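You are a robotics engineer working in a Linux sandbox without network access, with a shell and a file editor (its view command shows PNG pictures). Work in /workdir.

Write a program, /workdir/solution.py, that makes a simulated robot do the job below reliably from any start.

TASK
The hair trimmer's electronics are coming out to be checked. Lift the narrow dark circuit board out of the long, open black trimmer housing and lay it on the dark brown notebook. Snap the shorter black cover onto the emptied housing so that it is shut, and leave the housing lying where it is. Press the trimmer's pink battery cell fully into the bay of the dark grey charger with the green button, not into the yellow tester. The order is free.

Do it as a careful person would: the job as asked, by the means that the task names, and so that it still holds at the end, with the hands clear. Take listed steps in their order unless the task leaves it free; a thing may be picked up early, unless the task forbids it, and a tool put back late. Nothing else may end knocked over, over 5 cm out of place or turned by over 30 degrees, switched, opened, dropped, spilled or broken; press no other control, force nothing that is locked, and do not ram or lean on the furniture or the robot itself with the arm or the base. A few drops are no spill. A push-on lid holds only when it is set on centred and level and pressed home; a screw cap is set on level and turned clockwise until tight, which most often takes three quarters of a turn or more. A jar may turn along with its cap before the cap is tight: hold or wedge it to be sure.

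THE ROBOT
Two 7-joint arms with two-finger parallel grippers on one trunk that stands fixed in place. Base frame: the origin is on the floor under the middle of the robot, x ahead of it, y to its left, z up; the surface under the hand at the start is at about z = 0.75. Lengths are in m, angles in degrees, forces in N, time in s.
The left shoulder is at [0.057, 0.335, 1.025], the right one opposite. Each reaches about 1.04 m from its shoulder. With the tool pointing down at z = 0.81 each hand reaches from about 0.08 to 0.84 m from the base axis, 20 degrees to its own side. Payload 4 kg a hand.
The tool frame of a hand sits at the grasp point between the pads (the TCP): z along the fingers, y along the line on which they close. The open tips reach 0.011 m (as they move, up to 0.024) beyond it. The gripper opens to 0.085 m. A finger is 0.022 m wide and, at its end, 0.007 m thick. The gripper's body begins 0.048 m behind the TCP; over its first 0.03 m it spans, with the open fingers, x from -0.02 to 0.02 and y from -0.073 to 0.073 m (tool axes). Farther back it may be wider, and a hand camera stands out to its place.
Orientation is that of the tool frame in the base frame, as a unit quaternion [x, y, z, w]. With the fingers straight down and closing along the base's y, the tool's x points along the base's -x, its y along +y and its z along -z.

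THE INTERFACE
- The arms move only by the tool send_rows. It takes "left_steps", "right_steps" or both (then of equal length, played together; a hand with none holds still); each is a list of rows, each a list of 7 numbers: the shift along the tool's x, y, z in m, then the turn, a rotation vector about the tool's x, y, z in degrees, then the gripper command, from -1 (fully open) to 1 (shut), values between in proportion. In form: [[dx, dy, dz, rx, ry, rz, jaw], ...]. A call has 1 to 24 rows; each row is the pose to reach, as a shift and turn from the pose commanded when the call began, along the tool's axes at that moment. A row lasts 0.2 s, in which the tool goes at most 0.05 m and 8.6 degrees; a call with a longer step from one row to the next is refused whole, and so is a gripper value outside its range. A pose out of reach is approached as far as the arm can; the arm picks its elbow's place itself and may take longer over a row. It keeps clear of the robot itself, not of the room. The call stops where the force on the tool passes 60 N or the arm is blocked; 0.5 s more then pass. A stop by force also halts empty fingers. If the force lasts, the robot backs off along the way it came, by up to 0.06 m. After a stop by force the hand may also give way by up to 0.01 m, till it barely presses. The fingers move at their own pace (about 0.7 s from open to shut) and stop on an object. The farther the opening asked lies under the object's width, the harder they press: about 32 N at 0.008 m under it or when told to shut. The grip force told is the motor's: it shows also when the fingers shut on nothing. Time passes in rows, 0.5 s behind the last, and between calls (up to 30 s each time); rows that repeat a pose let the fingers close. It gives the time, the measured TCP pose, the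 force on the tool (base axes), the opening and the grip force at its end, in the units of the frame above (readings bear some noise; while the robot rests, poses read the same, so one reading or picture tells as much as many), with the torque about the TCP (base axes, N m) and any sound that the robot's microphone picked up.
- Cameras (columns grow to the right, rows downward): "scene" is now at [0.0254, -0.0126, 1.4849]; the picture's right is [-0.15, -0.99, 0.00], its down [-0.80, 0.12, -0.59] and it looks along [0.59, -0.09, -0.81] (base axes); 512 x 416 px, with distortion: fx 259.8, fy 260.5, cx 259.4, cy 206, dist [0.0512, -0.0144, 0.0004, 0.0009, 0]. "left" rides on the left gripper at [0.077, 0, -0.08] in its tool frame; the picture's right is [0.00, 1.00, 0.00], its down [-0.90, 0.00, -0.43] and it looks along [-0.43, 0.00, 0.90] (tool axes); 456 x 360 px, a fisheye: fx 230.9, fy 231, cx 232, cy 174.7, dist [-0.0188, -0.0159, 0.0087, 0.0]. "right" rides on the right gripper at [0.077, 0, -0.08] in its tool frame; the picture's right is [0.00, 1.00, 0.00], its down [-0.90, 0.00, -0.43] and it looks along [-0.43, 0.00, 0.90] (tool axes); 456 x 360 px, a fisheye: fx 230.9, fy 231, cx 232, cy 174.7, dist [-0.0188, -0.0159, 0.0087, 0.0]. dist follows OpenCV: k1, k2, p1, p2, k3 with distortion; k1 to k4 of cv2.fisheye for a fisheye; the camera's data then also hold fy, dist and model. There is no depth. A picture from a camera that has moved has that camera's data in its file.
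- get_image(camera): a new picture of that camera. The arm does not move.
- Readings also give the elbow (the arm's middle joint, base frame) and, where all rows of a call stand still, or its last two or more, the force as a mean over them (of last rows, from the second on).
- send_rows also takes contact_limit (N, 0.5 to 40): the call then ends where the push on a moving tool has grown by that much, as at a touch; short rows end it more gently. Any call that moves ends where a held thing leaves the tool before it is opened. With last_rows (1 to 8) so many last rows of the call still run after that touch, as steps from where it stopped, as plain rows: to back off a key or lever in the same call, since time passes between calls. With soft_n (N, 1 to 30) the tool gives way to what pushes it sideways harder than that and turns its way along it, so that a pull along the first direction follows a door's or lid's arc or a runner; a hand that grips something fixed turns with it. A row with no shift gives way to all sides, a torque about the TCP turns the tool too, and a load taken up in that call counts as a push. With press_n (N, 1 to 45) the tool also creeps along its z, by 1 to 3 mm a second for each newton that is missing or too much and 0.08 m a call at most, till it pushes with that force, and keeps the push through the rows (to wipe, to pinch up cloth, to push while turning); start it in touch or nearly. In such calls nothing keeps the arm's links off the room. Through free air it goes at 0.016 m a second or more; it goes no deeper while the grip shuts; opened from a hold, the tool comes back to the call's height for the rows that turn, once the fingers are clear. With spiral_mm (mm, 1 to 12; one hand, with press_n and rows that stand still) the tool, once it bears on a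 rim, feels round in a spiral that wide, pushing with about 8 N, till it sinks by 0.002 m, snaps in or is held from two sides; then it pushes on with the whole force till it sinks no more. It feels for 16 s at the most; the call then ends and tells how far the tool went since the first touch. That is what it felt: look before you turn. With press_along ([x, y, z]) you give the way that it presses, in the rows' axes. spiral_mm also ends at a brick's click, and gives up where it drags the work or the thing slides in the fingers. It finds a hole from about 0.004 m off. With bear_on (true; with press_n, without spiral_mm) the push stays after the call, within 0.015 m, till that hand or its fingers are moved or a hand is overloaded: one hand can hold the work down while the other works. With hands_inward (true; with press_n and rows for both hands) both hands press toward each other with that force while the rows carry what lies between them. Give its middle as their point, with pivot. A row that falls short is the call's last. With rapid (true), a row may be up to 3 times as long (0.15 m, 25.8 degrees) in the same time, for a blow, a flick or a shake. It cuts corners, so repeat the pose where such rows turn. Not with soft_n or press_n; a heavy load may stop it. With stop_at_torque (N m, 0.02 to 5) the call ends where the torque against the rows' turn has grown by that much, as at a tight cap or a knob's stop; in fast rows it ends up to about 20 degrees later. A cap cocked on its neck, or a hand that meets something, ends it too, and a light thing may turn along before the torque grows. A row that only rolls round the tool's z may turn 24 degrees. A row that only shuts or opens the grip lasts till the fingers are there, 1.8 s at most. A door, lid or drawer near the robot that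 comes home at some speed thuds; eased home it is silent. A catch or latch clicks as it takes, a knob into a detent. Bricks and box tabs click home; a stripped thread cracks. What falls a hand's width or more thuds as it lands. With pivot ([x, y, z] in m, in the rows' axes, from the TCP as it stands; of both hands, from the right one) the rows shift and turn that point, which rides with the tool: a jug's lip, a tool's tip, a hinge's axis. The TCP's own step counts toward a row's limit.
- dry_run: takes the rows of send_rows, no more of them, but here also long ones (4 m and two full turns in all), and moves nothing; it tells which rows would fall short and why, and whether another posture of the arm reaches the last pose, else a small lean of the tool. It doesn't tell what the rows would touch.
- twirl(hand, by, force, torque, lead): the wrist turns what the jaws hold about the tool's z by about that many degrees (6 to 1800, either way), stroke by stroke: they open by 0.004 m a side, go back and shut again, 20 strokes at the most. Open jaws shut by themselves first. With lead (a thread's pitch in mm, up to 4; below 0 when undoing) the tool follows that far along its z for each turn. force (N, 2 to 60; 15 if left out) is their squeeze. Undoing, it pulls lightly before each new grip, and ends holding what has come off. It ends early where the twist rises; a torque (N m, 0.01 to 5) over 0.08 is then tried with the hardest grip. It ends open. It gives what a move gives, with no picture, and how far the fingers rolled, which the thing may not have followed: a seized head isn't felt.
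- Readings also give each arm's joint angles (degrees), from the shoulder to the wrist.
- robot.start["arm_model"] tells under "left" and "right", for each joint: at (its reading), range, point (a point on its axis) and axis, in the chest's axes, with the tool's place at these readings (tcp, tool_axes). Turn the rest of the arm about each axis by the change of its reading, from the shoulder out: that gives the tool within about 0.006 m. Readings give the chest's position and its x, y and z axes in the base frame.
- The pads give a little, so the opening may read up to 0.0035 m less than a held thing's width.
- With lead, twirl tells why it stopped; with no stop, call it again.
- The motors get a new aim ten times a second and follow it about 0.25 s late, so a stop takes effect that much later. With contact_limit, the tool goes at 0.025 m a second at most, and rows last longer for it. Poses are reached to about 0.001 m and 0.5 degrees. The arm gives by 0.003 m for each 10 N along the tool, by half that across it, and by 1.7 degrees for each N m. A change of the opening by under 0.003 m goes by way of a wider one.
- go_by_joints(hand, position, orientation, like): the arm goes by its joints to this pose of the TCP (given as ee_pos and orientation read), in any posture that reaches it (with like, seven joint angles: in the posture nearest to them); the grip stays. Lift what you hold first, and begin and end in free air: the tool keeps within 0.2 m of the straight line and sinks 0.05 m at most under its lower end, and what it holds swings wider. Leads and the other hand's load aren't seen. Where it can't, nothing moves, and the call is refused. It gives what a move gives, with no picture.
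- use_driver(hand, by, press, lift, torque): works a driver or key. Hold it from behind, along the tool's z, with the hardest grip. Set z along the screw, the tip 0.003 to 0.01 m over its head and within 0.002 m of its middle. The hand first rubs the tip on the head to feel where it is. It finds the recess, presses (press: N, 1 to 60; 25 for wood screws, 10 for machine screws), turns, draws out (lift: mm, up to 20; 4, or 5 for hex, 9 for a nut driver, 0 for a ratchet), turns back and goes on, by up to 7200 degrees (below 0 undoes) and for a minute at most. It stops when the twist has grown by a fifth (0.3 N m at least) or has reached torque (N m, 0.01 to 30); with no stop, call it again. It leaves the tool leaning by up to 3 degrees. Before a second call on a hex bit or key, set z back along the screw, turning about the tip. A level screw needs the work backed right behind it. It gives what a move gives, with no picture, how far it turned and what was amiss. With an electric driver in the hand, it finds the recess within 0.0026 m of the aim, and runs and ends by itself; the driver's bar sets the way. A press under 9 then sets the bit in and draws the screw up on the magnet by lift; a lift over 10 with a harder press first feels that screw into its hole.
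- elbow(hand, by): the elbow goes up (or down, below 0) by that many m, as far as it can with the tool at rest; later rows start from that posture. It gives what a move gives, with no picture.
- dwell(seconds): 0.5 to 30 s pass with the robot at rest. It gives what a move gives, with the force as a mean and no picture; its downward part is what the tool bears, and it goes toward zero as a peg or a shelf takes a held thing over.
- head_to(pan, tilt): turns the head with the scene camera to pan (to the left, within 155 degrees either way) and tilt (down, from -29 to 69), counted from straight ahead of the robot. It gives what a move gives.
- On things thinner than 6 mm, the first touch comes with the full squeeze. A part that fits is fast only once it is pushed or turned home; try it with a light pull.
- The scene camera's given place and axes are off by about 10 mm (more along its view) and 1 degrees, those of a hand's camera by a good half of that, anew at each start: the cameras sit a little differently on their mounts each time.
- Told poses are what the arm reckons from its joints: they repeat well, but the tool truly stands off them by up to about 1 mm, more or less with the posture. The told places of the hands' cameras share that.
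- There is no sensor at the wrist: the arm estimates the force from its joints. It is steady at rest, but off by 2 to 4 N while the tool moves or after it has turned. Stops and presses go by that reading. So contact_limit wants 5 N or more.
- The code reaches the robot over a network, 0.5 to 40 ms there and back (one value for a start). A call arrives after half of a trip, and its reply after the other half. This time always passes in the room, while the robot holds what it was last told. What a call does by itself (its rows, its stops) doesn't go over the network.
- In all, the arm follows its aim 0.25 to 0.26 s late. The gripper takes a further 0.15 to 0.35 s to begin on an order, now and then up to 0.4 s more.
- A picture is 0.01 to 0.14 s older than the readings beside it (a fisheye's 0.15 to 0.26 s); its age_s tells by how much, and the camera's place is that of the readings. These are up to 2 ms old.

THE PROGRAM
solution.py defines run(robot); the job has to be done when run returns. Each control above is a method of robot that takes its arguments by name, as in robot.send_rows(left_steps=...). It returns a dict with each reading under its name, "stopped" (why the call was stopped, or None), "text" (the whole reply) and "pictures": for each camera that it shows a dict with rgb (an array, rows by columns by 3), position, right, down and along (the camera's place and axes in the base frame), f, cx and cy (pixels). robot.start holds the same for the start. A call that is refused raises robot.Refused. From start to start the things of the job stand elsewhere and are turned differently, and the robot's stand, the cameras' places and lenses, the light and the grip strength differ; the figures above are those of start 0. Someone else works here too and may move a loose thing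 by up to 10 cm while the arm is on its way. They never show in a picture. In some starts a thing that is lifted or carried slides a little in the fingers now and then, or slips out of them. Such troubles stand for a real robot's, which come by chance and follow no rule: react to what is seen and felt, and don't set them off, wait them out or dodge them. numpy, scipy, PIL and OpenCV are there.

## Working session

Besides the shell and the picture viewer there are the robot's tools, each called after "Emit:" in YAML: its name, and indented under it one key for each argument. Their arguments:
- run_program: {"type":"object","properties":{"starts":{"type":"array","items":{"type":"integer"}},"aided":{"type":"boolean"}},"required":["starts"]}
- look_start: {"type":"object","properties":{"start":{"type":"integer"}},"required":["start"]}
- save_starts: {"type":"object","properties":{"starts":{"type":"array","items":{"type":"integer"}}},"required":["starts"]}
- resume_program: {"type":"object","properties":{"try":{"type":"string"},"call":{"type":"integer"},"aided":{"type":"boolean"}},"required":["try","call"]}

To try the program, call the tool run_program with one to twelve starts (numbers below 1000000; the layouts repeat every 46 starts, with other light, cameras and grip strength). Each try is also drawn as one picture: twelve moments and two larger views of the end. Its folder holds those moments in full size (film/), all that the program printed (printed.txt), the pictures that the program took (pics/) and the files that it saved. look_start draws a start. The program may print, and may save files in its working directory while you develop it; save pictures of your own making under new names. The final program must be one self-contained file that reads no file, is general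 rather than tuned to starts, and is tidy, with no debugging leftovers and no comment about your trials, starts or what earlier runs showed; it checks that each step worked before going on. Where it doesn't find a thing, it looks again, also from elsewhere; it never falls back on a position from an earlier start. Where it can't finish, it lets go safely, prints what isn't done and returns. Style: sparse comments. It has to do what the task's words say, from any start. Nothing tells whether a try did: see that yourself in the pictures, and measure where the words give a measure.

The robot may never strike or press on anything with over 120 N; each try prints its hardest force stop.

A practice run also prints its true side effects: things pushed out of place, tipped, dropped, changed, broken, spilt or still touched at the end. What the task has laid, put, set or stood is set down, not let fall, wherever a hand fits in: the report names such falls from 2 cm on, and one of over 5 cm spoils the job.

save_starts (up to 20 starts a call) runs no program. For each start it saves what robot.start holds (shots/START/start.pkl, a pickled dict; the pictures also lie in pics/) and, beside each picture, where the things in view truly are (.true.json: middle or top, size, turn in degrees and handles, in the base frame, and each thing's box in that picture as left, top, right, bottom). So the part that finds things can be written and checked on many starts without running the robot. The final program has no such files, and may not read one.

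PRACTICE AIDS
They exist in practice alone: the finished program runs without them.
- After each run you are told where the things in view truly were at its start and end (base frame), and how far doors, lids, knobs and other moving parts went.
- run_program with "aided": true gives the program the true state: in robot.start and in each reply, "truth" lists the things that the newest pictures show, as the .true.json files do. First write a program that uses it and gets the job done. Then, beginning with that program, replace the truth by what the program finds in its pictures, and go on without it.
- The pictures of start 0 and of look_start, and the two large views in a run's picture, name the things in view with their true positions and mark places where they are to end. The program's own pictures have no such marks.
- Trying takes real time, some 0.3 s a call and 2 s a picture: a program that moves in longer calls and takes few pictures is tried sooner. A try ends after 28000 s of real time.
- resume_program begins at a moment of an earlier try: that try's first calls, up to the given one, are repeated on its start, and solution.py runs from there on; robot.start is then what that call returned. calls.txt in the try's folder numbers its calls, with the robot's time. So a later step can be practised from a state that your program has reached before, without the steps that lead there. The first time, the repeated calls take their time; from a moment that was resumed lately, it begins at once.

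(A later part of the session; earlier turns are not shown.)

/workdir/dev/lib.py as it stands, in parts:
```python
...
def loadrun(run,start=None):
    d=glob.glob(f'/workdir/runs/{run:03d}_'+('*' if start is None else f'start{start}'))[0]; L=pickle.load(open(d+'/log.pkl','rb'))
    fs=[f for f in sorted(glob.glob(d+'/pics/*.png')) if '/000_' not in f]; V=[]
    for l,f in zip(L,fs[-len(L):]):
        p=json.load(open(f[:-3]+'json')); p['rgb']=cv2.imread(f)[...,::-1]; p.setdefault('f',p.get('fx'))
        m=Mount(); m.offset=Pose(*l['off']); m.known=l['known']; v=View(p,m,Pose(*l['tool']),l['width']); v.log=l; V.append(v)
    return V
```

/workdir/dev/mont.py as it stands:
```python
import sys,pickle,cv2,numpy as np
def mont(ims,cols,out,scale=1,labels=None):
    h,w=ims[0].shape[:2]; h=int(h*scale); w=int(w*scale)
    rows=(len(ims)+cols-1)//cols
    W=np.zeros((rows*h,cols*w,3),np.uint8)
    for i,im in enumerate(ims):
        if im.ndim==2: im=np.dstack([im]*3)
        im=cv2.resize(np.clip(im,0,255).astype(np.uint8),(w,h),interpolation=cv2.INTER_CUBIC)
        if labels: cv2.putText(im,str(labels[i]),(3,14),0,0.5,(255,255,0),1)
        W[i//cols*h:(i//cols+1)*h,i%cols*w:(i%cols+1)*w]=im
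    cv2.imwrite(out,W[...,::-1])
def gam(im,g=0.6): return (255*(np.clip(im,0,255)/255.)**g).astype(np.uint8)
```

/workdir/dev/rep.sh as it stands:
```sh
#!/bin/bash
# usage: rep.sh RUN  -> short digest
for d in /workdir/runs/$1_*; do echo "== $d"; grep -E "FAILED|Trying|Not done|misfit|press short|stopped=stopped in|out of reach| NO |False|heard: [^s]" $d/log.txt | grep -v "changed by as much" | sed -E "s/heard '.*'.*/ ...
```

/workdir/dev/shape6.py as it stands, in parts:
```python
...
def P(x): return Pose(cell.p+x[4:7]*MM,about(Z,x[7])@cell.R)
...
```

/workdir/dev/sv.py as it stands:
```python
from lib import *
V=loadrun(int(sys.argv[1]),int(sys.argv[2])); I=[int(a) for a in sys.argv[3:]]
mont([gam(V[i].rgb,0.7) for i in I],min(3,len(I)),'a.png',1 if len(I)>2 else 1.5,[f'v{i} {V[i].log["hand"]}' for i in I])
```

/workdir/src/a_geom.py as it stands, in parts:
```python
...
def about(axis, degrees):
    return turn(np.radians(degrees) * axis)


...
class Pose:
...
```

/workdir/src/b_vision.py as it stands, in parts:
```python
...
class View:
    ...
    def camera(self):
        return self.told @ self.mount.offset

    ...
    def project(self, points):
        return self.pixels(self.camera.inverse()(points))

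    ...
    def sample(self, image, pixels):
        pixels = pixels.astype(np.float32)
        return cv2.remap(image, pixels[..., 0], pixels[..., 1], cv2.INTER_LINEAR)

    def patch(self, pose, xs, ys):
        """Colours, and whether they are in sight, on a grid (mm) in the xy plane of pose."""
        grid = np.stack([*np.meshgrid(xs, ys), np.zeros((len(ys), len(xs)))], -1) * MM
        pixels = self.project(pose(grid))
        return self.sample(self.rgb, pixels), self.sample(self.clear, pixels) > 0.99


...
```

Emit:
run_program:
  starts: [41,20,28,35,22,23,27]

```text
start 41: the program ran to its end; ended at 415 s after 290 calls; force stops 0; side effects: none; picture: runs/028_start41/film.png
truly, at the start (base frame, m): circuit board middle [0.37, -0.028, 0.76], turned 90.0 degrees; dark notebook middle [0.398, -0.453, 0.755], turned 151.0 degrees; trimmer housing middle [0.37, -0.049, 0.757], turned 90.0 degrees; battery cell middle [0.357, 0.219, 0.757], turned -103.0 degrees; cell charger bay top [0.562, 0.312, 0.777], turned 117.0 degrees; charger button middle [0.601, 0.298, 0.782], slid to -0.0 (shut 0.0, open 0.001); flux tin lid middle [0.584, -0.148, 0.768], turned 90.0 degrees; cell charger middle [0.578, 0.32, 0.774], turned 117.0 degrees; flux brush middle [0.518, -0.153, 0.754], turned -92.0 degrees; flux tin middle [0.584, -0.148, 0.761], turned 90.0 degrees; cell charger plug middle [0.575, 0.427, 0.806], turned 0.0 degrees; cordless soldering iron middle [0.654, -0.1, 0.784], turned 90.0 degrees; brass wool pot middle [0.584, -0.068, 0.766], turned 90.0 degrees; contact cleaner nozzle middle [0.584, -0.416, 0.964], slid to -0.0 (shut 0.0, open 0.003); computer mouse middle [0.585, -0.25, 0.772], turned 174.0 degrees; cell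 charger cord middle [0.598, 0.337, 0.757]
truly, at the end (base frame, m): circuit board middle [0.398, -0.456, 0.77], turned 35.0 degrees; dark notebook middle [0.398, -0.453, 0.755], turned 151.0 degrees; trimmer housing middle [0.37, -0.049, 0.757], turned 90.0 degrees; battery cell middle [0.562, 0.312, 0.783], turned 117.0 degrees; cell charger bay top [0.563, 0.312, 0.777], turned 117.0 degrees; contact cleaner nozzle middle [0.584, -0.416, 0.964], slid to -0.0 (shut 0.0, open 0.003); notebook cover middle [0.398, -0.453, 0.761], turned to -0.0 degrees (shut 0.0, open 178.0); contact cleaner can middle [0.584, -0.408, 0.853], turned 90.0 degrees; cell charger plug middle [0.575, 0.427, 0.806], turned 0.0 degrees; stubby screwdriver middle [0.518, -0.31, 0.766], turned 95.0 degrees; cell charger middle [0.579, 0.32, 0.774], turned 117.0 degrees; clear tape roll middle [0.582, -0.348, 0.762], turned 90.0 degrees; charger button middle [0.602, 0.298, 0.782], slid to -0.0 (shut 0.0, open 0.001); cell charger cord middle [0.598, 0.337, 0.757]; computer mouse middle [0.585, -0.25, 0.772], turned 174.0 degrees; stiff cleaning brush middle [0.522, -0.582, 0.754], turned 93.0 degrees
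truly, parts that move: charger button slides from 0 (shut) to 1 (open) mm: -0 at the start, -0 to -0 on the way, -0 at the end; contact cleaner nozzle slides from 0 (shut) to 3 (open) mm: -0 at the start, -0 to -0 on the way, -0 at the end; notebook cover turns from 0 (shut) to 178 (open) degrees: -0 at the start, -0 to -0 on the way, -0 at the end; trimmer power button slides from 0 (shut) to 1 (open) mm: -0 at the start, -0 to -0 on the way, -0 at the end; circuit board spring contact slides from -1 (shut) to 2 (open) mm: -0.6 at the start, -0.6 to -0.6 on the way, -0.6 at the end; motor spring clip slides from -1 (shut) to 1 (open) mm: -0.6 at the start, -0.6 to -0.6 on the way, -0.6 at the end; soldering iron button slides from 0 (shut) to 1 (open) mm: -0 at the start, -0 to -0 on the way, -0 at the end; cell tester spring contact slides from -1 (shut) to 2 (open) mm: -0.6 at the start, -0.6 to -0.6 on the way, -0.6 at the end

start 20: the program ran to its end; ended at 408 s after 286 calls; force stops 0; side effects: none; picture: runs/028_start20/film.png
truly, at the start (base frame, m): circuit board middle [0.37, 0.022, 0.76], turned 90.0 degrees; dark notebook middle [0.393, -0.252, 0.755], turned 163.0 degrees; trimmer housing middle [0.37, 0.001, 0.757], turned 90.0 degrees; battery cell middle [0.447, 0.324, 0.757], turned -40.0 degrees; cell charger bay top [0.577, 0.341, 0.78], turned -153.0 degrees; flux brush middle [0.518, -0.103, 0.754], turned -92.0 degrees; cell charger middle [0.57, 0.356, 0.774], turned -153.0 degrees; flux tin lid middle [0.584, -0.098, 0.768], turned 90.0 degrees; circuit board spring contact middle [0.367, 0.003, 0.759], slid to -0.0006 (shut -0.001, open 0.002); flux tin middle [0.584, -0.098, 0.761], turned 90.0 degrees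; brass wool pot middle [0.584, -0.018, 0.766], turned 90.0 degrees; contact cleaner nozzle middle [0.584, -0.366, 0.964], slid to -0.0 (shut 0.0, open 0.003); computer mouse middle [0.585, -0.2, 0.772], turned 174.0 degrees; cordless soldering iron middle [0.654, -0.05, 0.784], turned 90.0 degrees; cell charger plug middle [0.575, 0.477, 0.806], turned 0.0 degrees; trimmer cover middle [0.32, 0.151, 0.758], turned 90.0 degrees
truly, at the end (base frame, m): circuit board middle [0.392, -0.255, 0.77], turned 69.0 degrees; dark notebook middle [0.393, -0.252, 0.755], turned 163.0 degrees; trimmer housing middle [0.371, 0.001, 0.757], turned 92.0 degrees; battery cell middle [0.577, 0.341, 0.785], turned -153.0 degrees; cell charger bay top [0.578, 0.341, 0.778], turned -153.0 degrees; contact cleaner nozzle middle [0.584, -0.366, 0.964], slid to -0.0 (shut 0.0, open 0.003); contact cleaner can middle [0.584, -0.358, 0.853], turned 90.0 degrees; notebook cover middle [0.393, -0.252, 0.761], turned to -0.0 degrees (shut 0.0, open 178.0); cell charger plug middle [0.575, 0.477, 0.806], turned 0.0 degrees; stubby screwdriver middle [0.518, -0.26, 0.766], turned 95.0 degrees; cell charger middle [0.571, 0.356, 0.773], turned -153.0 degrees; stiff cleaning brush middle [0.522, -0.532, 0.754], turned 93.0 degrees; clear tape roll middle [0.582, -0.298, 0.762], turned 90.0 degrees; cell charger cord middle [0.601, 0.422, 0.762]; thermal pad blister pack middle [0.62, -0.435, 0.756], turned 78.0 degrees; computer mouse middle [0.585, -0.2, 0.772], turned 174.0 degrees
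truly, parts that move: circuit board spring contact slides from -1 (shut) to 2 (open) mm: -0.6 at the start, -0.6 to -0.6 on the way, -0.6 at the end; contact cleaner nozzle slides from 0 (shut) to 3 (open) mm: -0 at the start, -0 to -0 on the way, -0 at the end; notebook cover turns from 0 (shut) to 178 (open) degrees: -0 at the start, -0 to -0 on the way, -0 at the end; trimmer power button slides from 0 (shut) to 1 (open) mm: -0 at the start, -0 to -0 on the way, -0 at the end; motor spring clip slides from -1 (shut) to 1 (open) mm: -0.6 at the start, -0.6 to -0.6 on the way, -0.6 at the end; cell charger spring contact slides from -1 (shut) to 2 (open) mm: -0.6 at the start, -0.6 to -0.1 on the way, -0.1 at the end; charger button slides from 0 (shut) to 1 (open) mm: -0 at the start, -0 to -0 on the way, -0 at the end; cell tester spring contact slides from -1 (shut) to 2 (open) mm: -0.6 at the start, -0.6 to -0.6 on the way, -0.6 at the end

start 28: the program ran to its end; ended at 429 s after 299 calls; force stops 0; side effects: none; picture: runs/028_start28/film.png
truly, at the start (base frame, m): circuit board middle [0.37, 0.022, 0.76], turned 90.0 degrees; dark notebook middle [0.394, -0.385, 0.755], turned 156.0 degrees; trimmer housing middle [0.37, 0.001, 0.757], turned 90.0 degrees; battery cell middle [0.385, 0.241, 0.757], turned -125.0 degrees; cell charger bay top [0.606, 0.335, 0.78], turned -146.0 degrees; contact cleaner nozzle middle [0.584, -0.366, 0.964], slid to -0.0 (shut 0.0, open 0.003); cell charger middle [0.597, 0.349, 0.774], turned -146.0 degrees; cell charger plug middle [0.575, 0.477, 0.806], turned 0.0 degrees; contact cleaner can middle [0.584, -0.358, 0.853], turned 90.0 degrees; stubby screwdriver middle [0.518, -0.26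, 0.766], turned 95.0 degrees; cell charger cord middle [0.604, 0.408, 0.761]; flux brush middle [0.518, -0.103, 0.754], turned -92.0 degrees; computer mouse middle [0.585, -0.2, 0.772], turned 174.0 degrees; trimmer cover middle [0.32, 0.151, 0.758], turned 90.0 degrees; flux tin lid middle [0.584, -0.098, 0.768], turned 90.0 degrees; trimmer power button middle [0.319, 0.122, 0.761], slid to -0.0 (shut 0.0, open 0.001)
truly, at the end (base frame, m): circuit board middle [0.39, -0.389, 0.77], turned 46.0 degrees; dark notebook middle [0.394, -0.385, 0.755], turned 156.0 degrees; trimmer housing middle [0.369, 0.001, 0.757], turned 92.0 degrees; battery cell middle [0.604, 0.335, 0.786], turned -146.0 degrees; cell charger bay top [0.605, 0.335, 0.779], turned -146.0 degrees; contact cleaner nozzle middle [0.584, -0.366, 0.964], slid to -0.0 (shut 0.0, open 0.003); notebook cover middle [0.394, -0.385, 0.761], turned to -0.0 degrees (shut 0.0, open 178.0); contact cleaner can middle [0.584, -0.358, 0.853], turned 90.0 degrees; cell charger plug middle [0.575, 0.477, 0.806], turned 0.0 degrees; stubby screwdriver middle [0.518, -0.26, 0.766], turned 95.0 degrees; charger button middle [0.613, 0.376, 0.784], slid to -0.0 (shut 0.0, open 0.001); cell charger middle [0.596, 0.35, 0.774], turned -146.0 degrees; stiff cleaning brush middle [0.522, -0.532, 0.754], turned 93.0 degrees; clear tape roll middle [0.582, -0.298, 0.762], turned 90.0 degrees; cell charger cord middle [0.604, 0.408, 0.76]; thermal pad blister pack middle [0.62, -0.435, 0.756], turned 78.0 degrees
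truly, parts that move: contact cleaner nozzle slides from 0 (shut) to 3 (open) mm: -0 at the start, -0 to -0 on the way, -0 at the end; trimmer power button slides from 0 (shut) to 1 (open) mm: -0 at the start, -0 to -0 on the way, -0 at the end; notebook cover turns from 0 (shut) to 178 (open) degrees: -0 at the start, -0 to -0 on the way, -0 at the end; motor spring clip slides from -1 (shut) to 1 (open) mm: -0.6 at the start, -0.6 to -0.6 on the way, -0.6 at the end; soldering iron button slides from 0 (shut) to 1 (open) mm: -0 at the start, -0 to -0 on the way, -0 at the end; circuit board spring contact slides from -1 (shut) to 2 (open) mm: -0.6 at the start, -0.6 to -0.6 on the way, -0.6 at the end; charger button slides from 0 (shut) to 1 (open) mm: -0 at the start, -0 to -0 on the way, -0 at the end; cell tester spring contact slides from -1 (shut) to 2 (open) mm: -0.6 at the start, -0.6 to -0.6 on the way, -0.6 at the end

start 35: the program ran to its end; ended at 438 s after 322 calls; force stops 0; side effects: none; picture: runs/028_start35/film.png
truly, at the start (base frame, m): circuit board middle [0.37, -0.028, 0.76], turned 90.0 degrees; dark notebook middle [0.371, -0.22, 0.755], turned 27.0 degrees; trimmer housing middle [0.37, -0.049, 0.757], turned 90.0 degrees; battery cell middle [0.462, 0.308, 0.757], turned -161.0 degrees; cell charger bay top [0.564, 0.236, 0.777], turned -151.0 degrees; charger button middle [0.576, 0.276, 0.781], slid to -0.0 (shut 0.0, open 0.001); cell charger middle [0.555, 0.251, 0.773], turned -151.0 degrees; flux tin lid middle [0.584, -0.148, 0.768], turned 90.0 degrees; brass wool pot middle [0.584, -0.068, 0.766], turned 90.0 degrees; cordless soldering iron middle [0.654, -0.1, 0.784], turned 90.0 degrees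; cell charger plug middle [0.575, 0.427, 0.806], turned 0.0 degrees; flux tin middle [0.584, -0.148, 0.761], turned 90.0 degrees; flux brush middle [0.518, -0.153, 0.754], turned -92.0 degrees; cell charger cord middle [0.573, 0.345, 0.757]; computer mouse middle [0.585, -0.25, 0.772], turned 174.0 degrees; soldering iron stand middle [0.654, -0.128, 0.77], turned 90.0 degrees
truly, at the end (base frame, m): circuit board middle [0.37, -0.222, 0.77], turned 74.0 degrees; dark notebook middle [0.371, -0.22, 0.755], turned 27.0 degrees; trimmer housing middle [0.369, -0.049, 0.757], turned 91.0 degrees; battery cell middle [0.564, 0.234, 0.782], turned -151.0 degrees; cell charger bay top [0.564, 0.235, 0.776], turned -152.0 degrees; contact cleaner nozzle middle [0.584, -0.416, 0.964], slid to -0.0 (shut 0.0, open 0.003); contact cleaner can middle [0.584, -0.408, 0.853], turned 90.0 degrees; cell charger plug middle [0.575, 0.427, 0.806], turned 0.0 degrees; notebook cover middle [0.371, -0.22, 0.761], turned to -0.0 degrees (shut 0.0, open 178.0); stubby screwdriver middle [0.518, -0.31, 0.766], turned 95.0 degrees; clear tape roll middle [0.582, -0.348, 0.762], turned 90.0 degrees; cell charger cord middle [0.573, 0.345, 0.756]; cell charger middle [0.556, 0.25, 0.771], turned -152.0 degrees; computer mouse middle [0.585, -0.25, 0.772], turned 174.0 degrees; stiff cleaning brush middle [0.522, -0.582, 0.754], turned 93.0 degrees; flux brush middle [0.518, -0.153, 0.754], turned -92.0 degrees
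truly, parts that move: charger button slides from 0 (shut) to 1 (open) mm: -0 at the start, -0 to -0 on the way, -0 at the end; contact cleaner nozzle slides from 0 (shut) to 3 (open) mm: -0 at the start, -0 to -0 on the way, -0 at the end; notebook cover turns from 0 (shut) to 178 (open) degrees: -0 at the start, -0 to -0 on the way, -0 at the end; trimmer power button slides from 0 (shut) to 1 (open) mm: -0 at the start, -0 to -0 on the way, -0 at the end; circuit board spring contact slides from -1 (shut) to 2 (open) mm: -0.6 at the start, -0.6 to -0.6 on the way, -0.6 at the end; motor spring clip slides from -1 (shut) to 1 (open) mm: -0.6 at the start, -0.6 to -0.6 on the way, -0.6 at the end; soldering iron button slides from 0 (shut) to 1 (open) mm: -0 at the start, -0 to -0 on the way, -0 at the end; cell tester spring contact slides from -1 (shut) to 2 (open) mm: -0.6 at the start, -0.6 to -0.6 on the way, -0.6 at the end

start 22: the program ran to its end; ended at 440 s after 310 calls; force stops 0; side effects: none; picture: runs/028_start22/film.png
truly, at the start (base frame, m): circuit board middle [0.42, 0.022, 0.76], turned 90.0 degrees; dark notebook middle [0.329, -0.369, 0.755], turned 98.0 degrees; trimmer housing middle [0.42, 0.001, 0.757], turned 90.0 degrees; battery cell middle [0.432, 0.251, 0.757], turned 103.0 degrees; cell charger bay top [0.64, 0.338, 0.779], turned -175.0 degrees; contact cleaner nozzle middle [0.634, -0.366, 0.964], slid to -0.0 (shut 0.0, open 0.003); flux brush middle [0.568, -0.103, 0.754], turned -92.0 degrees; computer mouse middle [0.635, -0.2, 0.772], turned 174.0 degrees; flux tin lid middle [0.634, -0.098, 0.768], turned 90.0 degrees; stubby screwdriver middle [0.568, -0.26, 0.766], turned 95.0 degrees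; contact cleaner can middle [0.634, -0.358, 0.853], turned 90.0 degrees; flux tin middle [0.634, -0.098, 0.761], turned 90.0 degrees; cordless soldering iron middle [0.704, -0.05, 0.784], turned 90.0 degrees; brass wool pot middle [0.634, -0.018, 0.766], turned 90.0 degrees; clear tape roll middle [0.632, -0.298, 0.762], turned 90.0 degrees; trimmer cover middle [0.37, 0.151, 0.758], turned 90.0 degrees
truly, at the end (base frame, m): circuit board middle [0.325, -0.371, 0.77], turned 47.0 degrees; dark notebook middle [0.329, -0.369, 0.755], turned 98.0 degrees; trimmer housing middle [0.42, 0.001, 0.757], turned 90.0 degrees; battery cell middle [0.636, 0.338, 0.787], turned -173.0 degrees; cell charger bay top [0.637, 0.338, 0.78], turned -173.0 degrees; contact cleaner nozzle middle [0.634, -0.366, 0.964], slid to -0.0 (shut 0.0, open 0.003); notebook cover middle [0.329, -0.369, 0.761], turned to -0.0 degrees (shut 0.0, open 178.0); contact cleaner can middle [0.634, -0.358, 0.853], turned 90.0 degrees; stubby screwdriver middle [0.568, -0.26, 0.766], turned 95.0 degrees; cell charger plug middle [0.625, 0.477, 0.806], turned 0.0 degrees; cell charger middle [0.636, 0.355, 0.776], turned -173.0 degrees; stiff cleaning brush middle [0.572, -0.532, 0.754], turned 93.0 degrees; clear tape roll middle [0.632, -0.298, 0.762], turned 90.0 degrees; cell charger cord middle [0.653, 0.402, 0.761]; computer mouse middle [0.635, -0.2, 0.772], turned 174.0 degrees; thermal pad blister pack middle [0.67, -0.435, 0.756], turned 78.0 degrees
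truly, parts that move: contact cleaner nozzle slides from 0 (shut) to 3 (open) mm: -0 at the start, -0 to -0 on the way, -0 at the end; trimmer power button slides from 0 (shut) to 1 (open) mm: -0 at the start, -0 to -0 on the way, -0 at the end; notebook cover turns from 0 (shut) to 178 (open) degrees: -0 at the start, -0 to -0 on the way, -0 at the end; motor spring clip slides from -1 (shut) to 1 (open) mm: -0.6 at the start, -0.6 to -0.6 on the way, -0.6 at the end; circuit board spring contact slides from -1 (shut) to 2 (open) mm: -0.6 at the start, -0.6 to -0.6 on the way, -0.6 at the end; soldering iron button slides from 0 (shut) to 1 (open) mm: -0 at the start, -0 to -0 on the way, -0 at the end; charger button slides from 0 (shut) to 1 (open) mm: -0 at the start, -0 to -0 on the way, -0 at the end; cell tester spring contact slides from -1 (shut) to 2 (open) mm: -0.6 at the start, -0.6 to -0.6 on the way, -0.6 at the end

start 23: the program ran to its end; ended at 440 s after 308 calls; force stops 0; side effects: none; picture: runs/028_start23/film.png
truly, at the start (base frame, m): circuit board middle [0.37, 0.022, 0.76], turned 90.0 degrees; dark notebook middle [0.3, -0.432, 0.755], turned -88.0 degrees; trimmer housing middle [0.37, 0.001, 0.757], turned 90.0 degrees; battery cell middle [0.392, 0.295, 0.757], turned -101.0 degrees; cell charger bay top [0.611, 0.344, 0.778], turned -131.0 degrees; cell charger middle [0.599, 0.355, 0.772], turned -131.0 degrees; trimmer cover middle [0.32, 0.151, 0.758], turned 90.0 degrees; contact cleaner nozzle middle [0.584, -0.366, 0.964], slid to -0.0 (shut 0.0, open 0.003); cell charger plug middle [0.575, 0.477, 0.806], turned 0.0 degrees; trimmer power button middle [0.318, 0.122, 0.761], slid to -0.0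 (shut 0.0, open 0.001); cell charger cord middle [0.605, 0.421, 0.76]; cell tester middle [0.675, 0.115, 0.764], turned -90.0 degrees; flux brush middle [0.518, -0.103, 0.754], turned -92.0 degrees; flux tin lid middle [0.584, -0.098, 0.768], turned 90.0 degrees; circuit board spring contact middle [0.367, 0.003, 0.759], slid to -0.0006 (shut -0.001, open 0.002); computer mouse middle [0.585, -0.2, 0.772], turned 174.0 degrees
truly, at the end (base frame, m): circuit board middle [0.297, -0.436, 0.77], turned 33.0 degrees; dark notebook middle [0.3, -0.432, 0.755], turned -88.0 degrees; trimmer housing middle [0.37, 0.0, 0.757], turned 91.0 degrees; battery cell middle [0.612, 0.341, 0.784], turned -126.0 degrees; cell charger bay top [0.613, 0.342, 0.778], turned -126.0 degrees; contact cleaner nozzle middle [0.584, -0.366, 0.964], slid to -0.0 (shut 0.0, open 0.003); notebook cover middle [0.3, -0.432, 0.761], turned to -0.0 degrees (shut 0.0, open 178.0); contact cleaner can middle [0.584, -0.358, 0.853], turned 90.0 degrees; cell charger plug middle [0.575, 0.477, 0.806], turned 0.0 degrees; stubby screwdriver middle [0.518, -0.26, 0.766], turned 95.0 degrees; stiff cleaning brush middle [0.522, -0.532, 0.754], turned 93.0 degrees; cell charger middle [0.6, 0.352, 0.772], turned -126.0 degrees; clear tape roll middle [0.582, -0.298, 0.762], turned 90.0 degrees; cell charger cord middle [0.605, 0.422, 0.759]; thermal pad blister pack middle [0.62, -0.435, 0.756], turned 78.0 degrees; computer mouse middle [0.585, -0.2, 0.772], turned 174.0 degrees
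truly, parts that move: contact cleaner nozzle slides from 0 (shut) to 3 (open) mm: -0 at the start, -0 to -0 on the way, -0 at the end; trimmer power button slides from 0 (shut) to 1 (open) mm: -0 at the start, -0 to -0 on the way, -0 at the end; circuit board spring contact slides from -1 (shut) to 2 (open) mm: -0.6 at the start, -0.6 to -0.6 on the way, -0.6 at the end; notebook cover turns from 0 (shut) to 178 (open) degrees: -0 at the start, -0 to -0 on the way, -0 at the end; motor spring clip slides from -1 (shut) to 1 (open) mm: -0.6 at the start, -0.6 to -0.6 on the way, -0.6 at the end; soldering iron button slides from 0 (shut) to 1 (open) mm: -0 at the start, -0 to -0 on the way, -0 at the end; charger button slides from 0 (shut) to 1 (open) mm: -0 at the start, -0 to -0 on the way, -0 at the end; cell tester spring contact slides from -1 (shut) to 2 (open) mm: -0.6 at the start, -0.6 to -0.6 on the way, -0.6 at the end

start 27: the program ran to its end; ended at 391 s after 285 calls; force stops 0; side effects: none; picture: runs/028_start27/film.png
truly, at the start (base frame, m): circuit board middle [0.37, 0.022, 0.76], turned 90.0 degrees; dark notebook middle [0.384, -0.208, 0.755], turned -61.0 degrees; trimmer housing middle [0.37, 0.001, 0.757], turned 90.0 degrees; battery cell middle [0.465, 0.186, 0.757], turned 131.0 degrees; cell charger bay top [0.565, 0.245, 0.776], turned -132.0 degrees; flux tin lid middle [0.584, -0.098, 0.768], turned 90.0 degrees; flux tin middle [0.584, -0.098, 0.761], turned 90.0 degrees; cordless soldering iron middle [0.654, -0.05, 0.784], turned 90.0 degrees; flux brush middle [0.518, -0.103, 0.754], turned -92.0 degrees; brass wool pot middle [0.584, -0.018, 0.766], turned 90.0 degrees; computer mouse middle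 [0.585, -0.2, 0.772], turned 174.0 degrees; contact cleaner nozzle middle [0.584, -0.366, 0.964], slid to -0.0 (shut 0.0, open 0.003); charger button middle [0.564, 0.286, 0.78], slid to -0.0 (shut 0.0, open 0.001); soldering iron stand middle [0.654, -0.078, 0.77], turned 90.0 degrees; cell charger middle [0.552, 0.256, 0.772], turned -132.0 degrees; cell charger plug middle [0.575, 0.477, 0.806], turned 0.0 degrees
truly, at the end (base frame, m): circuit board middle [0.385, -0.212, 0.77], turned 76.0 degrees; dark notebook middle [0.384, -0.208, 0.755], turned -61.0 degrees; trimmer housing middle [0.369, -0.001, 0.757], turned 90.0 degrees; battery cell middle [0.565, 0.244, 0.783], turned -131.0 degrees; cell charger bay top [0.564, 0.245, 0.776], turned -131.0 degrees; contact cleaner nozzle middle [0.584, -0.366, 0.964], slid to -0.0 (shut 0.0, open 0.003); contact cleaner can middle [0.584, -0.358, 0.853], turned 90.0 degrees; notebook cover middle [0.384, -0.208, 0.761], turned to -0.0 degrees (shut 0.0, open 178.0); cell charger plug middle [0.575, 0.477, 0.806], turned 0.0 degrees; stubby screwdriver middle [0.518, -0.26, 0.766], turned 95.0 degrees; cell charger cord middle [0.57, 0.387, 0.759]; cell charger middle [0.552, 0.256, 0.771], turned -131.0 degrees; stiff cleaning brush middle [0.522, -0.532, 0.754], turned 93.0 degrees; clear tape roll middle [0.582, -0.298, 0.762], turned 90.0 degrees; thermal pad blister pack middle [0.62, -0.435, 0.756], turned 78.0 degrees; computer mouse middle [0.585, -0.2, 0.772], turned 174.0 degrees
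truly, parts that move: contact cleaner nozzle slides from 0 (shut) to 3 (open) mm: -0 at the start, -0 to -0 on the way, -0 at the end; charger button slides from 0 (shut) to 1 (open) mm: -0 at the start, -0 to -0 on the way, -0 at the end; notebook cover turns from 0 (shut) to 178 (open) degrees: -0 at the start, -0 to -0 on the way, -0 at the end; trimmer power button slides from 0 (shut) to 1 (open) mm: -0 at the start, -0 to -0 on the way, -0 at the end; circuit board spring contact slides from -1 (shut) to 2 (open) mm: -0.6 at the start, -0.6 to -0.6 on the way, -0.6 at the end; motor spring clip slides from -1 (shut) to 1 (open) mm: -0.6 at the start, -0.6 to -0.6 on the way, -0.6 at the end; cell charger spring contact slides from -1 (shut) to 2 (open) mm: -0.6 at the start, -0.6 to 0.2 on the way, -0.1 at the end; soldering iron button slides from 0 (shut) to 1 (open) mm: -0 at the start, -0 to -0 on the way, -0 at the end
```

```bash
cd /workdir && dev/rep.sh 028 150 16
```

```text
== /workdir/runs/028_start20
[105 v18] press short -3.4 
[128 v19] press short -4.3 
   misfit cell 0.5 1.1 (-0.1 -0.4 1.1) r[-0.0, -0.0, 0.2]
[271 v44] press short 1.0 
   misfit cover 0.5 1.2 (0.2 -0.2 0.9) r[-0.4, -0.1, 0.3]
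== /workdir/runs/028_start22
[106 v18] press short -1.2 
[129 v19] press short -4.0 
   misfit cell 0.8 1.1 (0.0 -0.8 1.0) r[-0.0, -0.2, 0.1]
[295 v51] press short 0.5 
   misfit cover 1.1 1.9 (-0.6 -1.0 1.6) r[-0.0, -0.3, -0.1]
== /workdir/runs/028_start23
[87 v17] still_there charger NO (598.4 355.4 779.4) y-131.9 t3.6 m1.00
[122 v22] press short -0.7 
[144 v23] press short -2.2 
   misfit cell 1.2 0.3 (0.2 -1.1 -0.1) r[0.0, -0.3, -0.1]
[293 v49] press short 0.3 
   misfit cover 0.9 1.4 (-0.6 0.4 0.7) r[-0.3, -0.8, 0.4]
== /workdir/runs/028_start27
[99 v16] press short -1.7 
[124 v17] press short -4.6 
   misfit cell 0.8 0.2 (0.1 0.8 0.2) r[-0.0, -0.0, 0.2]
[270 v42] press short 0.2 
   misfit cover 1.0 0.7 (-1.0 0.4 0.7) r[0.1, -0.0, 0.1]
== /workdir/runs/028_start28
[106 v18] press short -0.1 
[130 v19] press short -3.8 
   misfit cell 0.2 1.4 (-0.1 0.2 1.4) r[0.0, -0.1, -0.0]
[284 v46] press short 0.3 
   misfit cover 2.3 1.3 (0.5 1.6 1.2) r[-0.2, 0.1, 0.9]
== /workdir/runs/028_start35
[100 v16] press short -0.6 
[123 v17] press short -4.0 
   misfit cell 0.8 0.3 (-0.0 0.7 0.3) r[-0.0, -0.1, 0.2]
[273 v42] press short -2.9 
   misfit cover 0.6 1.9 (-0.5 0.3 1.7) r[0.1, 0.3, 0.1]
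[308 v44] press short -4.3 
   misfit cover 0.4 0.7 (-0.3 0.4 0.7) r[0.1, -0.0, 0.1]
== /workdir/runs/028_start41
[105 v18] press short 1.3 
[127 v19] press short -3.5 
   misfit cell 0.8 1.4 (-0.1 -0.7 1.3) r[-0.0, -0.1, 0.2]
[275 v45] press short 0.6 
   misfit cover 0.3 1.6 (0.2 -0.2 1.3) r[0.2, 0.3, 0.1]
```

Emit:
run_program:
  starts: [5,11,39]

```text
start 5: the program ran to its end; ended at 520 s after 287 calls; force stops 0; side effects: none; picture: runs/029_start5/film.png
truly, at the start (base frame, m): circuit board middle [0.42, 0.022, 0.76], turned 90.0 degrees; dark notebook middle [0.415, -0.405, 0.755], turned 151.0 degrees; trimmer housing middle [0.42, 0.001, 0.757], turned 90.0 degrees; battery cell middle [0.497, 0.11, 0.757], turned 18.0 degrees; cell charger bay top [0.793, 0.433, 0.767], turned 39.0 degrees; flux brush middle [0.568, -0.103, 0.754], turned -92.0 degrees; flux tin lid middle [0.634, -0.098, 0.768], turned 90.0 degrees; flux tin middle [0.634, -0.098, 0.761], turned 90.0 degrees; computer mouse middle [0.635, -0.2, 0.772], turned 174.0 degrees; contact cleaner nozzle middle [0.634, -0.366, 0.964], slid to -0.0 (shut 0.0, open 0.003); brass wool pot middle [0.634, -0.018, 0.766], turned 90.0 degrees; trimmer cover middle [0.37, 0.151, 0.758], turned 90.0 degrees; cordless soldering iron middle [0.704, -0.05, 0.784], turned 90.0 degrees; stubby screwdriver middle [0.568, -0.26, 0.766], turned 95.0 degrees; trimmer power button middle [0.369, 0.122, 0.761], slid to -0.0 (shut 0.0, open 0.001); circuit board spring contact middle [0.417, 0.003, 0.759], slid to -0.0006 (shut -0.001, open 0.002)
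truly, at the end (base frame, m): circuit board middle [0.414, -0.408, 0.77], turned 45.0 degrees; dark notebook middle [0.415, -0.405, 0.755], turned 151.0 degrees; trimmer housing middle [0.42, 0.001, 0.757], turned 91.0 degrees; battery cell middle [0.497, 0.11, 0.757], turned 18.0 degrees; cell charger bay top [0.793, 0.433, 0.767], turned 39.0 degrees; contact cleaner nozzle middle [0.634, -0.366, 0.964], slid to -0.0 (shut 0.0, open 0.003); notebook cover middle [0.415, -0.405, 0.761], turned to -0.0 degrees (shut 0.0, open 178.0); contact cleaner can middle [0.634, -0.358, 0.853], turned 90.0 degrees; stubby screwdriver middle [0.568, -0.26, 0.766], turned 95.0 degrees; cell charger plug middle [0.625, 0.477, 0.806], turned 0.0 degrees; stiff cleaning brush middle [0.572, -0.532, 0.754], turned 93.0 degrees; clear tape roll middle [0.632, -0.298, 0.762], turned 90.0 degrees; cell charger cord middle [0.663, 0.415, 0.779]; computer mouse middle [0.635, -0.2, 0.772], turned 174.0 degrees; thermal pad blister pack middle [0.67, -0.435, 0.756], turned 78.0 degrees
truly, parts that move: contact cleaner nozzle slides from 0 (shut) to 3 (open) mm: -0 at the start, -0 to -0 on the way, -0 at the end; trimmer power button slides from 0 (shut) to 1 (open) mm: -0 at the start, -0 to -0 on the way, -0 at the end; circuit board spring contact slides from -1 (shut) to 2 (open) mm: -0.6 at the start, -0.6 to -0.6 on the way, -0.6 at the end; notebook cover turns from 0 (shut) to 178 (open) degrees: -0 at the start, -0 to -0 on the way, -0 at the end; motor spring clip slides from -1 (shut) to 1 (open) mm: -0.6 at the start, -0.6 to -0.6 on the way, -0.6 at the end; soldering iron button slides from 0 (shut) to 1 (open) mm: -0 at the start, -0 to -0 on the way, -0 at the end;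 bit case lid turns from 0 (shut) to 115 (open) degrees: -0 at the start, -0 to -0 on the way, -0 at the end
Trying again: the charger is not to be seen.
Trying again: the charger is not to be seen.
Trying again: the charger is not to be seen.
Trying again: the charger is not to be seen.
Trying again: the charger is not to be seen.
Trying again: the charger is not to be seen.
Not done: the cell is not in the charger.

start 11: the program ran to its end; ended at 542 s after 301 calls; force stops 0; side effects: none; picture: runs/029_start11/film.png
truly, at the start (base frame, m): circuit board middle [0.37, -0.028, 0.76], turned 90.0 degrees; dark notebook middle [0.289, -0.438, 0.755], turned -131.0 degrees; trimmer housing middle [0.37, -0.049, 0.757], turned 90.0 degrees; battery cell middle [0.258, 0.137, 0.757], turned -170.0 degrees; cell charger bay top [0.658, 0.26, 0.764], turned -7.0 degrees; cell charger cord middle [0.562, 0.348, 0.772]; contact cleaner nozzle middle [0.584, -0.416, 0.964], slid to -0.0 (shut 0.0, open 0.003); cell charger plug middle [0.575, 0.427, 0.806], turned 0.0 degrees; cell charger middle [0.66, 0.278, 0.765], turned -7.0 degrees; flux tin lid middle [0.584, -0.148, 0.768], turned 90.0 degrees; flux brush middle [0.518, -0.153, 0.754], turned -92.0 degrees; computer mouse middle [0.585, -0.25, 0.772], turned 174.0 degrees; flux tin middle [0.584, -0.148, 0.761], turned 90.0 degrees; cordless soldering iron middle [0.654, -0.1, 0.784], turned 90.0 degrees; brass wool pot middle [0.584, -0.068, 0.766], turned 90.0 degrees; contact cleaner can middle [0.584, -0.408, 0.853], turned 90.0 degrees
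truly, at the end (base frame, m): circuit board middle [0.285, -0.441, 0.77], turned 30.0 degrees; dark notebook middle [0.289, -0.438, 0.755], turned -131.0 degrees; trimmer housing middle [0.37, -0.051, 0.757], turned 91.0 degrees; battery cell middle [0.258, 0.137, 0.757], turned -170.0 degrees; cell charger bay top [0.658, 0.26, 0.764], turned -7.0 degrees; contact cleaner nozzle middle [0.584, -0.416, 0.964], slid to -0.0 (shut 0.0, open 0.003); contact cleaner can middle [0.584, -0.408, 0.853], turned 90.0 degrees; notebook cover middle [0.289, -0.438, 0.761], turned to -0.0 degrees (shut 0.0, open 178.0); cell charger plug middle [0.575, 0.427, 0.806], turned 0.0 degrees; stubby screwdriver middle [0.518, -0.31, 0.766], turned 95.0 degrees; cell charger cord middle [0.562, 0.348, 0.772]; clear tape roll middle [0.582, -0.348, 0.762], turned 90.0 degrees; computer mouse middle [0.585, -0.25, 0.772], turned 174.0 degrees; stiff cleaning brush middle [0.522, -0.582, 0.754], turned 93.0 degrees; flux brush middle [0.518, -0.153, 0.754], turned -92.0 degrees; motor spring clip middle [0.385, -0.096, 0.758], slid to -0.0006 (shut -0.001, open 0.001)
truly, parts that move: contact cleaner nozzle slides from 0 (shut) to 3 (open) mm: -0 at the start, -0 to -0 on the way, -0 at the end; notebook cover turns from 0 (shut) to 178 (open) degrees: -0 at the start, -0 to -0 on the way, -0 at the end; trimmer power button slides from 0 (shut) to 1 (open) mm: -0 at the start, -0 to -0 on the way, -0 at the end; circuit board spring contact slides from -1 (shut) to 2 (open) mm: -0.6 at the start, -0.6 to -0.6 on the way, -0.6 at the end; motor spring clip slides from -1 (shut) to 1 (open) mm: -0.6 at the start, -0.6 to -0.6 on the way, -0.6 at the end; soldering iron button slides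 from 0 (shut) to 1 (open) mm: -0 at the start, -0 to -0 on the way, -0 at the end
Trying again: the charger is not to be seen.
Trying again: the left hand does not get there.
Trying again: the left hand does not get there.
Trying again: the left hand does not get there.
Trying again: the left hand does not get there.
Trying again: the left hand does not get there.
Not done: the cell is not in the charger.
Trying again: the left hand does not get there.

start 39: the program ran to its end; ended at 591 s after 334 calls; force stops 0; side effects: none; picture: runs/029_start39/film.png
truly, at the start (base frame, m): circuit board middle [0.37, 0.072, 0.76], turned 90.0 degrees; dark notebook middle [0.274, -0.023, 0.755], turned 9.0 degrees; trimmer housing middle [0.37, 0.051, 0.757], turned 90.0 degrees; battery cell middle [0.463, 0.42, 0.757], turned 78.0 degrees; cell charger bay top [0.701, 0.457, 0.794], turned 49.0 degrees; circuit board spring contact middle [0.367, 0.053, 0.759], slid to -0.0006 (shut -0.001, open 0.002); notebook cover middle [0.274, -0.023, 0.761], turned to -0.0 degrees (shut 0.0, open 178.0); cell charger plug middle [0.575, 0.527, 0.806], turned 0.0 degrees; trimmer power button middle [0.319, 0.172, 0.761], slid to -0.0 (shut 0.0, open 0.001); flux brush middle [0.518, -0.053, 0.754], turned -92.0 degrees; trimmer cover middle [0.32, 0.201, 0.758], turned 90.0 degrees; cell charger cord middle [0.586, 0.457, 0.785]; brass wool pot middle [0.584, 0.032, 0.766], turned 90.0 degrees; flux tin lid middle [0.584, -0.048, 0.768], turned 90.0 degrees; flux tin middle [0.584, -0.048, 0.761], turned 90.0 degrees; computer mouse middle [0.585, -0.15, 0.772], turned 174.0 degrees
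truly, at the end (base frame, m): circuit board middle [0.282, -0.102, 0.77], turned 101.0 degrees; dark notebook middle [0.28, -0.098, 0.755], turned 7.0 degrees; trimmer housing middle [0.372, 0.049, 0.757], turned 92.0 degrees; battery cell middle [0.463, 0.42, 0.757], turned 78.0 degrees; cell charger bay top [0.701, 0.457, 0.794], turned 49.0 degrees; contact cleaner nozzle middle [0.584, -0.316, 0.964], slid to -0.0 (shut 0.0, open 0.003); contact cleaner can middle [0.584, -0.308, 0.853], turned 90.0 degrees; stiff cleaning brush middle [0.522, -0.482, 0.754], turned 93.0 degrees; cell charger plug middle [0.575, 0.527, 0.806], turned 0.0 degrees; cell charger cord middle [0.586, 0.457, 0.785]; stubby screwdriver middle [0.518, -0.21, 0.766], turned 95.0 degrees; clear tape roll middle [0.582, -0.248, 0.762], turned 90.0 degrees; circuit board spring contact middle [0.282, -0.121, 0.769], slid to -0.0006 (shut -0.001, open 0.002); thermal pad blister pack middle [0.62, -0.385, 0.756], turned 78.0 degrees; green spare board middle [0.518, -0.615, 0.754], turned 94.0 degrees; notebook cover middle [0.28, -0.098, 0.761], turned to -0.0 degrees (shut 0.0, open 178.0)
truly, parts that move: circuit board spring contact slides from -1 (shut) to 2 (open) mm: -0.6 at the start, -0.6 to -0.6 on the way, -0.6 at the end; notebook cover turns from 0 (shut) to 178 (open) degrees: -0 at the start, -0 to -0 on the way, -0 at the end; trimmer power button slides from 0 (shut) to 1 (open) mm: -0 at the start, -0 to -0 on the way, -0 at the end; contact cleaner nozzle slides from 0 (shut) to 3 (open) mm: -0 at the start, -0 to -0 on the way, -0 at the end; motor spring clip slides from -1 (shut) to 1 (open) mm: -0.6 at the start, -0.6 to -0.6 on the way, -0.6 at the end; soldering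 iron button slides from 0 (shut) to 1 (open) mm: -0 at the start, -0 to -0 on the way, -0 at the end; circuit board button slides from 0 (shut) to 0 (open) mm: -0 at the start, -0 to -0 on the way, -0 at the end
Trying again: the charger is not to be seen.
Trying again: the charger is not to be seen.
Trying again: the charger is not to be seen.
Trying again: the charger is not to be seen.
Trying again: the charger is not to be seen.
Trying again: the charger is not to be seen.
Not done: the cell is not in the charger.
Trying again: the left hand does not get there.
```

```bash
cd /workdir && dev/rep.sh 029 170 8
```

```text
== /workdir/runs/029_start11
Trying again: the charger is not to be seen.
[72 v17]    left stopped=None ['left hand out of reach, approached as far as the arm can: row 4 (row 4: joint 4 at its end (1 is at the shoulder); short by 0.004 m and 0.
[73 v17]    left stopped=None ['left hand out of reach, approached as far as the arm can: row 1 (row 1: joint 4 at its end (1 is at the shoulder); short by 0.034 m and 1.
[74 v17]    left stopped=None ['left hand out of reach, approached as far as the arm can: row 1 (row 1: joint 4 at its end (1 is at the shoulder); short by 0.034 m and 1.
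[74 v17] confirm FAILED the left hand does not get there
Trying again: the left hand does not get there.
[91 v22]    left stopped=None ['left hand out of reach, approached as far as the arm can: row 4 (row 4: joint 4 at its end (1 is at the shoulder); short by 0.005 m and 0.
[92 v22]    left stopped=None ['left hand out of reach, approached as far as the arm can: row 1 (row 1: joint 4 at its end (1 is at the shoulder); short by 0.017 m and 1.
== /workdir/runs/029_start39
Trying again: the charger is not to be seen.
[79 v19] confirm charger False from (636.7 147.5 773.8) y-96.7 t15.2 ->  [0.42, 0.41, 0.27]
[82 v20] confirm charger False from (671.1 180.8 772.5) y-86.8 t8.8 ->  [0.39, 0.28, 0.26]
Trying again: the charger is not to be seen.
[106 v27] confirm charger False from (636.7 147.5 773.8) y-96.7 t15.2 ->  [0.38, 0.35, 0.35]
[109 v28] confirm charger False from (670.9 181.0 774.0) y-87.1 t10.0 ->  [0.34, 0.34, 0.28]
Trying again: the charger is not to be seen.
[130 v34] confirm charger False from (636.7 147.5 773.8) y-96.7 t15.2 ->  [0.54, 0.43, 0.34]
== /workdir/runs/029_start5
Trying again: the charger is not to be seen.
Trying again: the charger is not to be seen.
Trying again: the charger is not to be seen.
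Trying again: the charger is not to be seen.
Trying again: the charger is not to be seen.
Trying again: the charger is not to be seen.
Not done: the cell is not in the charger.
[272 v61] press short -0.0 
```

```bash
cd /workdir && for s in 39 11; do echo == $s; sed -n '/^Not done/,$p' runs/029_start$s/log.txt | grep -B3 -A3 "does not get" | sed -E 's/left hand out of reach, approached as far as the arm can: //' | cut -c1-250 | head -16; done; grep "\[72 " runs/029_start11/log.txt | cut -c 150-400; python dev/sv.py 29 5 8 9 10 11 12 13
```

```text
== 39
Not done: the cell is not in the charger.
[185 v50]    left stopped=None ['row 5 (row 5: joint 4 at its end (1 is at the shoulder); short by 0.011 m and 0.0 degrees)'] at (705.6 194.4 1039.1) y21.0 t0.1 j7 147.2
[187 v50]    left stopped=None ['row 1 (row 1: joint 4 at its end (1 is at the shoulder); short by 0.005 m and 1.0 degrees)'] at (703.5 194.6 1048.8) y21.0 t0.5 j7 147.2
Trying again: the left hand does not get there.
[192 v51] confirm housing True from (369.1 50.8 750.7) y90.7 t0.1 -> (359.1 50.6 743.5) y89.9 t0.0 [0.97, 0.86, 0.63]
[218 v57] calibrate right (-0.8 9.2 -0.9) r[-0.5, -0.3, -0.9] housing (369.4 50.8 749.3) y90.9 t0.0 m[0.91, 0.91, 0.84, 0.94, 0.82, 0.95] sh0.43 sw-0.18
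[222 v58] confirm notebook True from (279.5 -99.0 750.4) y7.5 t0.0 -> (279.4 -99.1 750.0) y7.6 t0.0 [0.95, 0.95, 0.36]
== 11
Not done: the cell is not in the charger.
[152 v37]    left stopped=None ['row 1 (row 1: joint 4, 6 at its end (1 is at the shoulder); short by 0.005 m and 1.0 degrees'] at (671.4 87.9 1048.6) y11.1 t0.5 j7 147.5
Trying again: the left hand does not get there.
[158 v38] confirm housing True from (369.2 -49.7 750.4) y90.3 t0.0 -> (371.4 -55.7 752.6) y90.2 t0.0 [0.98, 0.98, 0.73]
[184 v44] calibrate right (6.9 -4.0 1.3) r[-0.6, -0.2, -0.3] housing (369.5 -49.9 750.3) y90.6 t0.1 m[0.9, 0.7, 0.82, 1.0, 0.83, 0.78] sh0.27 sw-0.18
[188 v45] confirm notebook True from (289.0 -439.5 749.6) y48.3 t0.0 -> (287.8 -439.4 750.8) y48.9 t0.0 [0.86, 0.86, 0.44]
ort by 0.004 m and 0.0 degrees)'] at (673.8 87.3 1038.8) y11.1 t0.3 j7 146.9
```

```bash
cd /workdir/dev && python - <<'E'
from lib import *
ims=[];lab=[]
for st,c in ((5,(0.79,0.43)),(11,(0.66,0.278)),(39,(0.691,0.466))):
    V=loadrun(29,st); P=np.array([*c,0.77])
    V=[(i,v) for i,v in enumerate(V[:20]) if v.log['hand']=='left' and v.sample(v.clear,v.project(P[None])[None])[0,0]>0.9]
    V=sorted(V,key=lambda a:np.linalg.norm(a[1].camera.p-P))[:3]
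    for i,v in V:
        im,_=v.patch(Pose(P,about(Z,90)@about(X,180)@about(Z,180)),np.linspace(-150,150,440),np.linspace(-150,150,440))
        ims.append(gam(im,0.6)); lab.append(f's{st} v{i}')
mont(ims,3,'b.png',0.8,lab)
E
```

```text
(no output)
```

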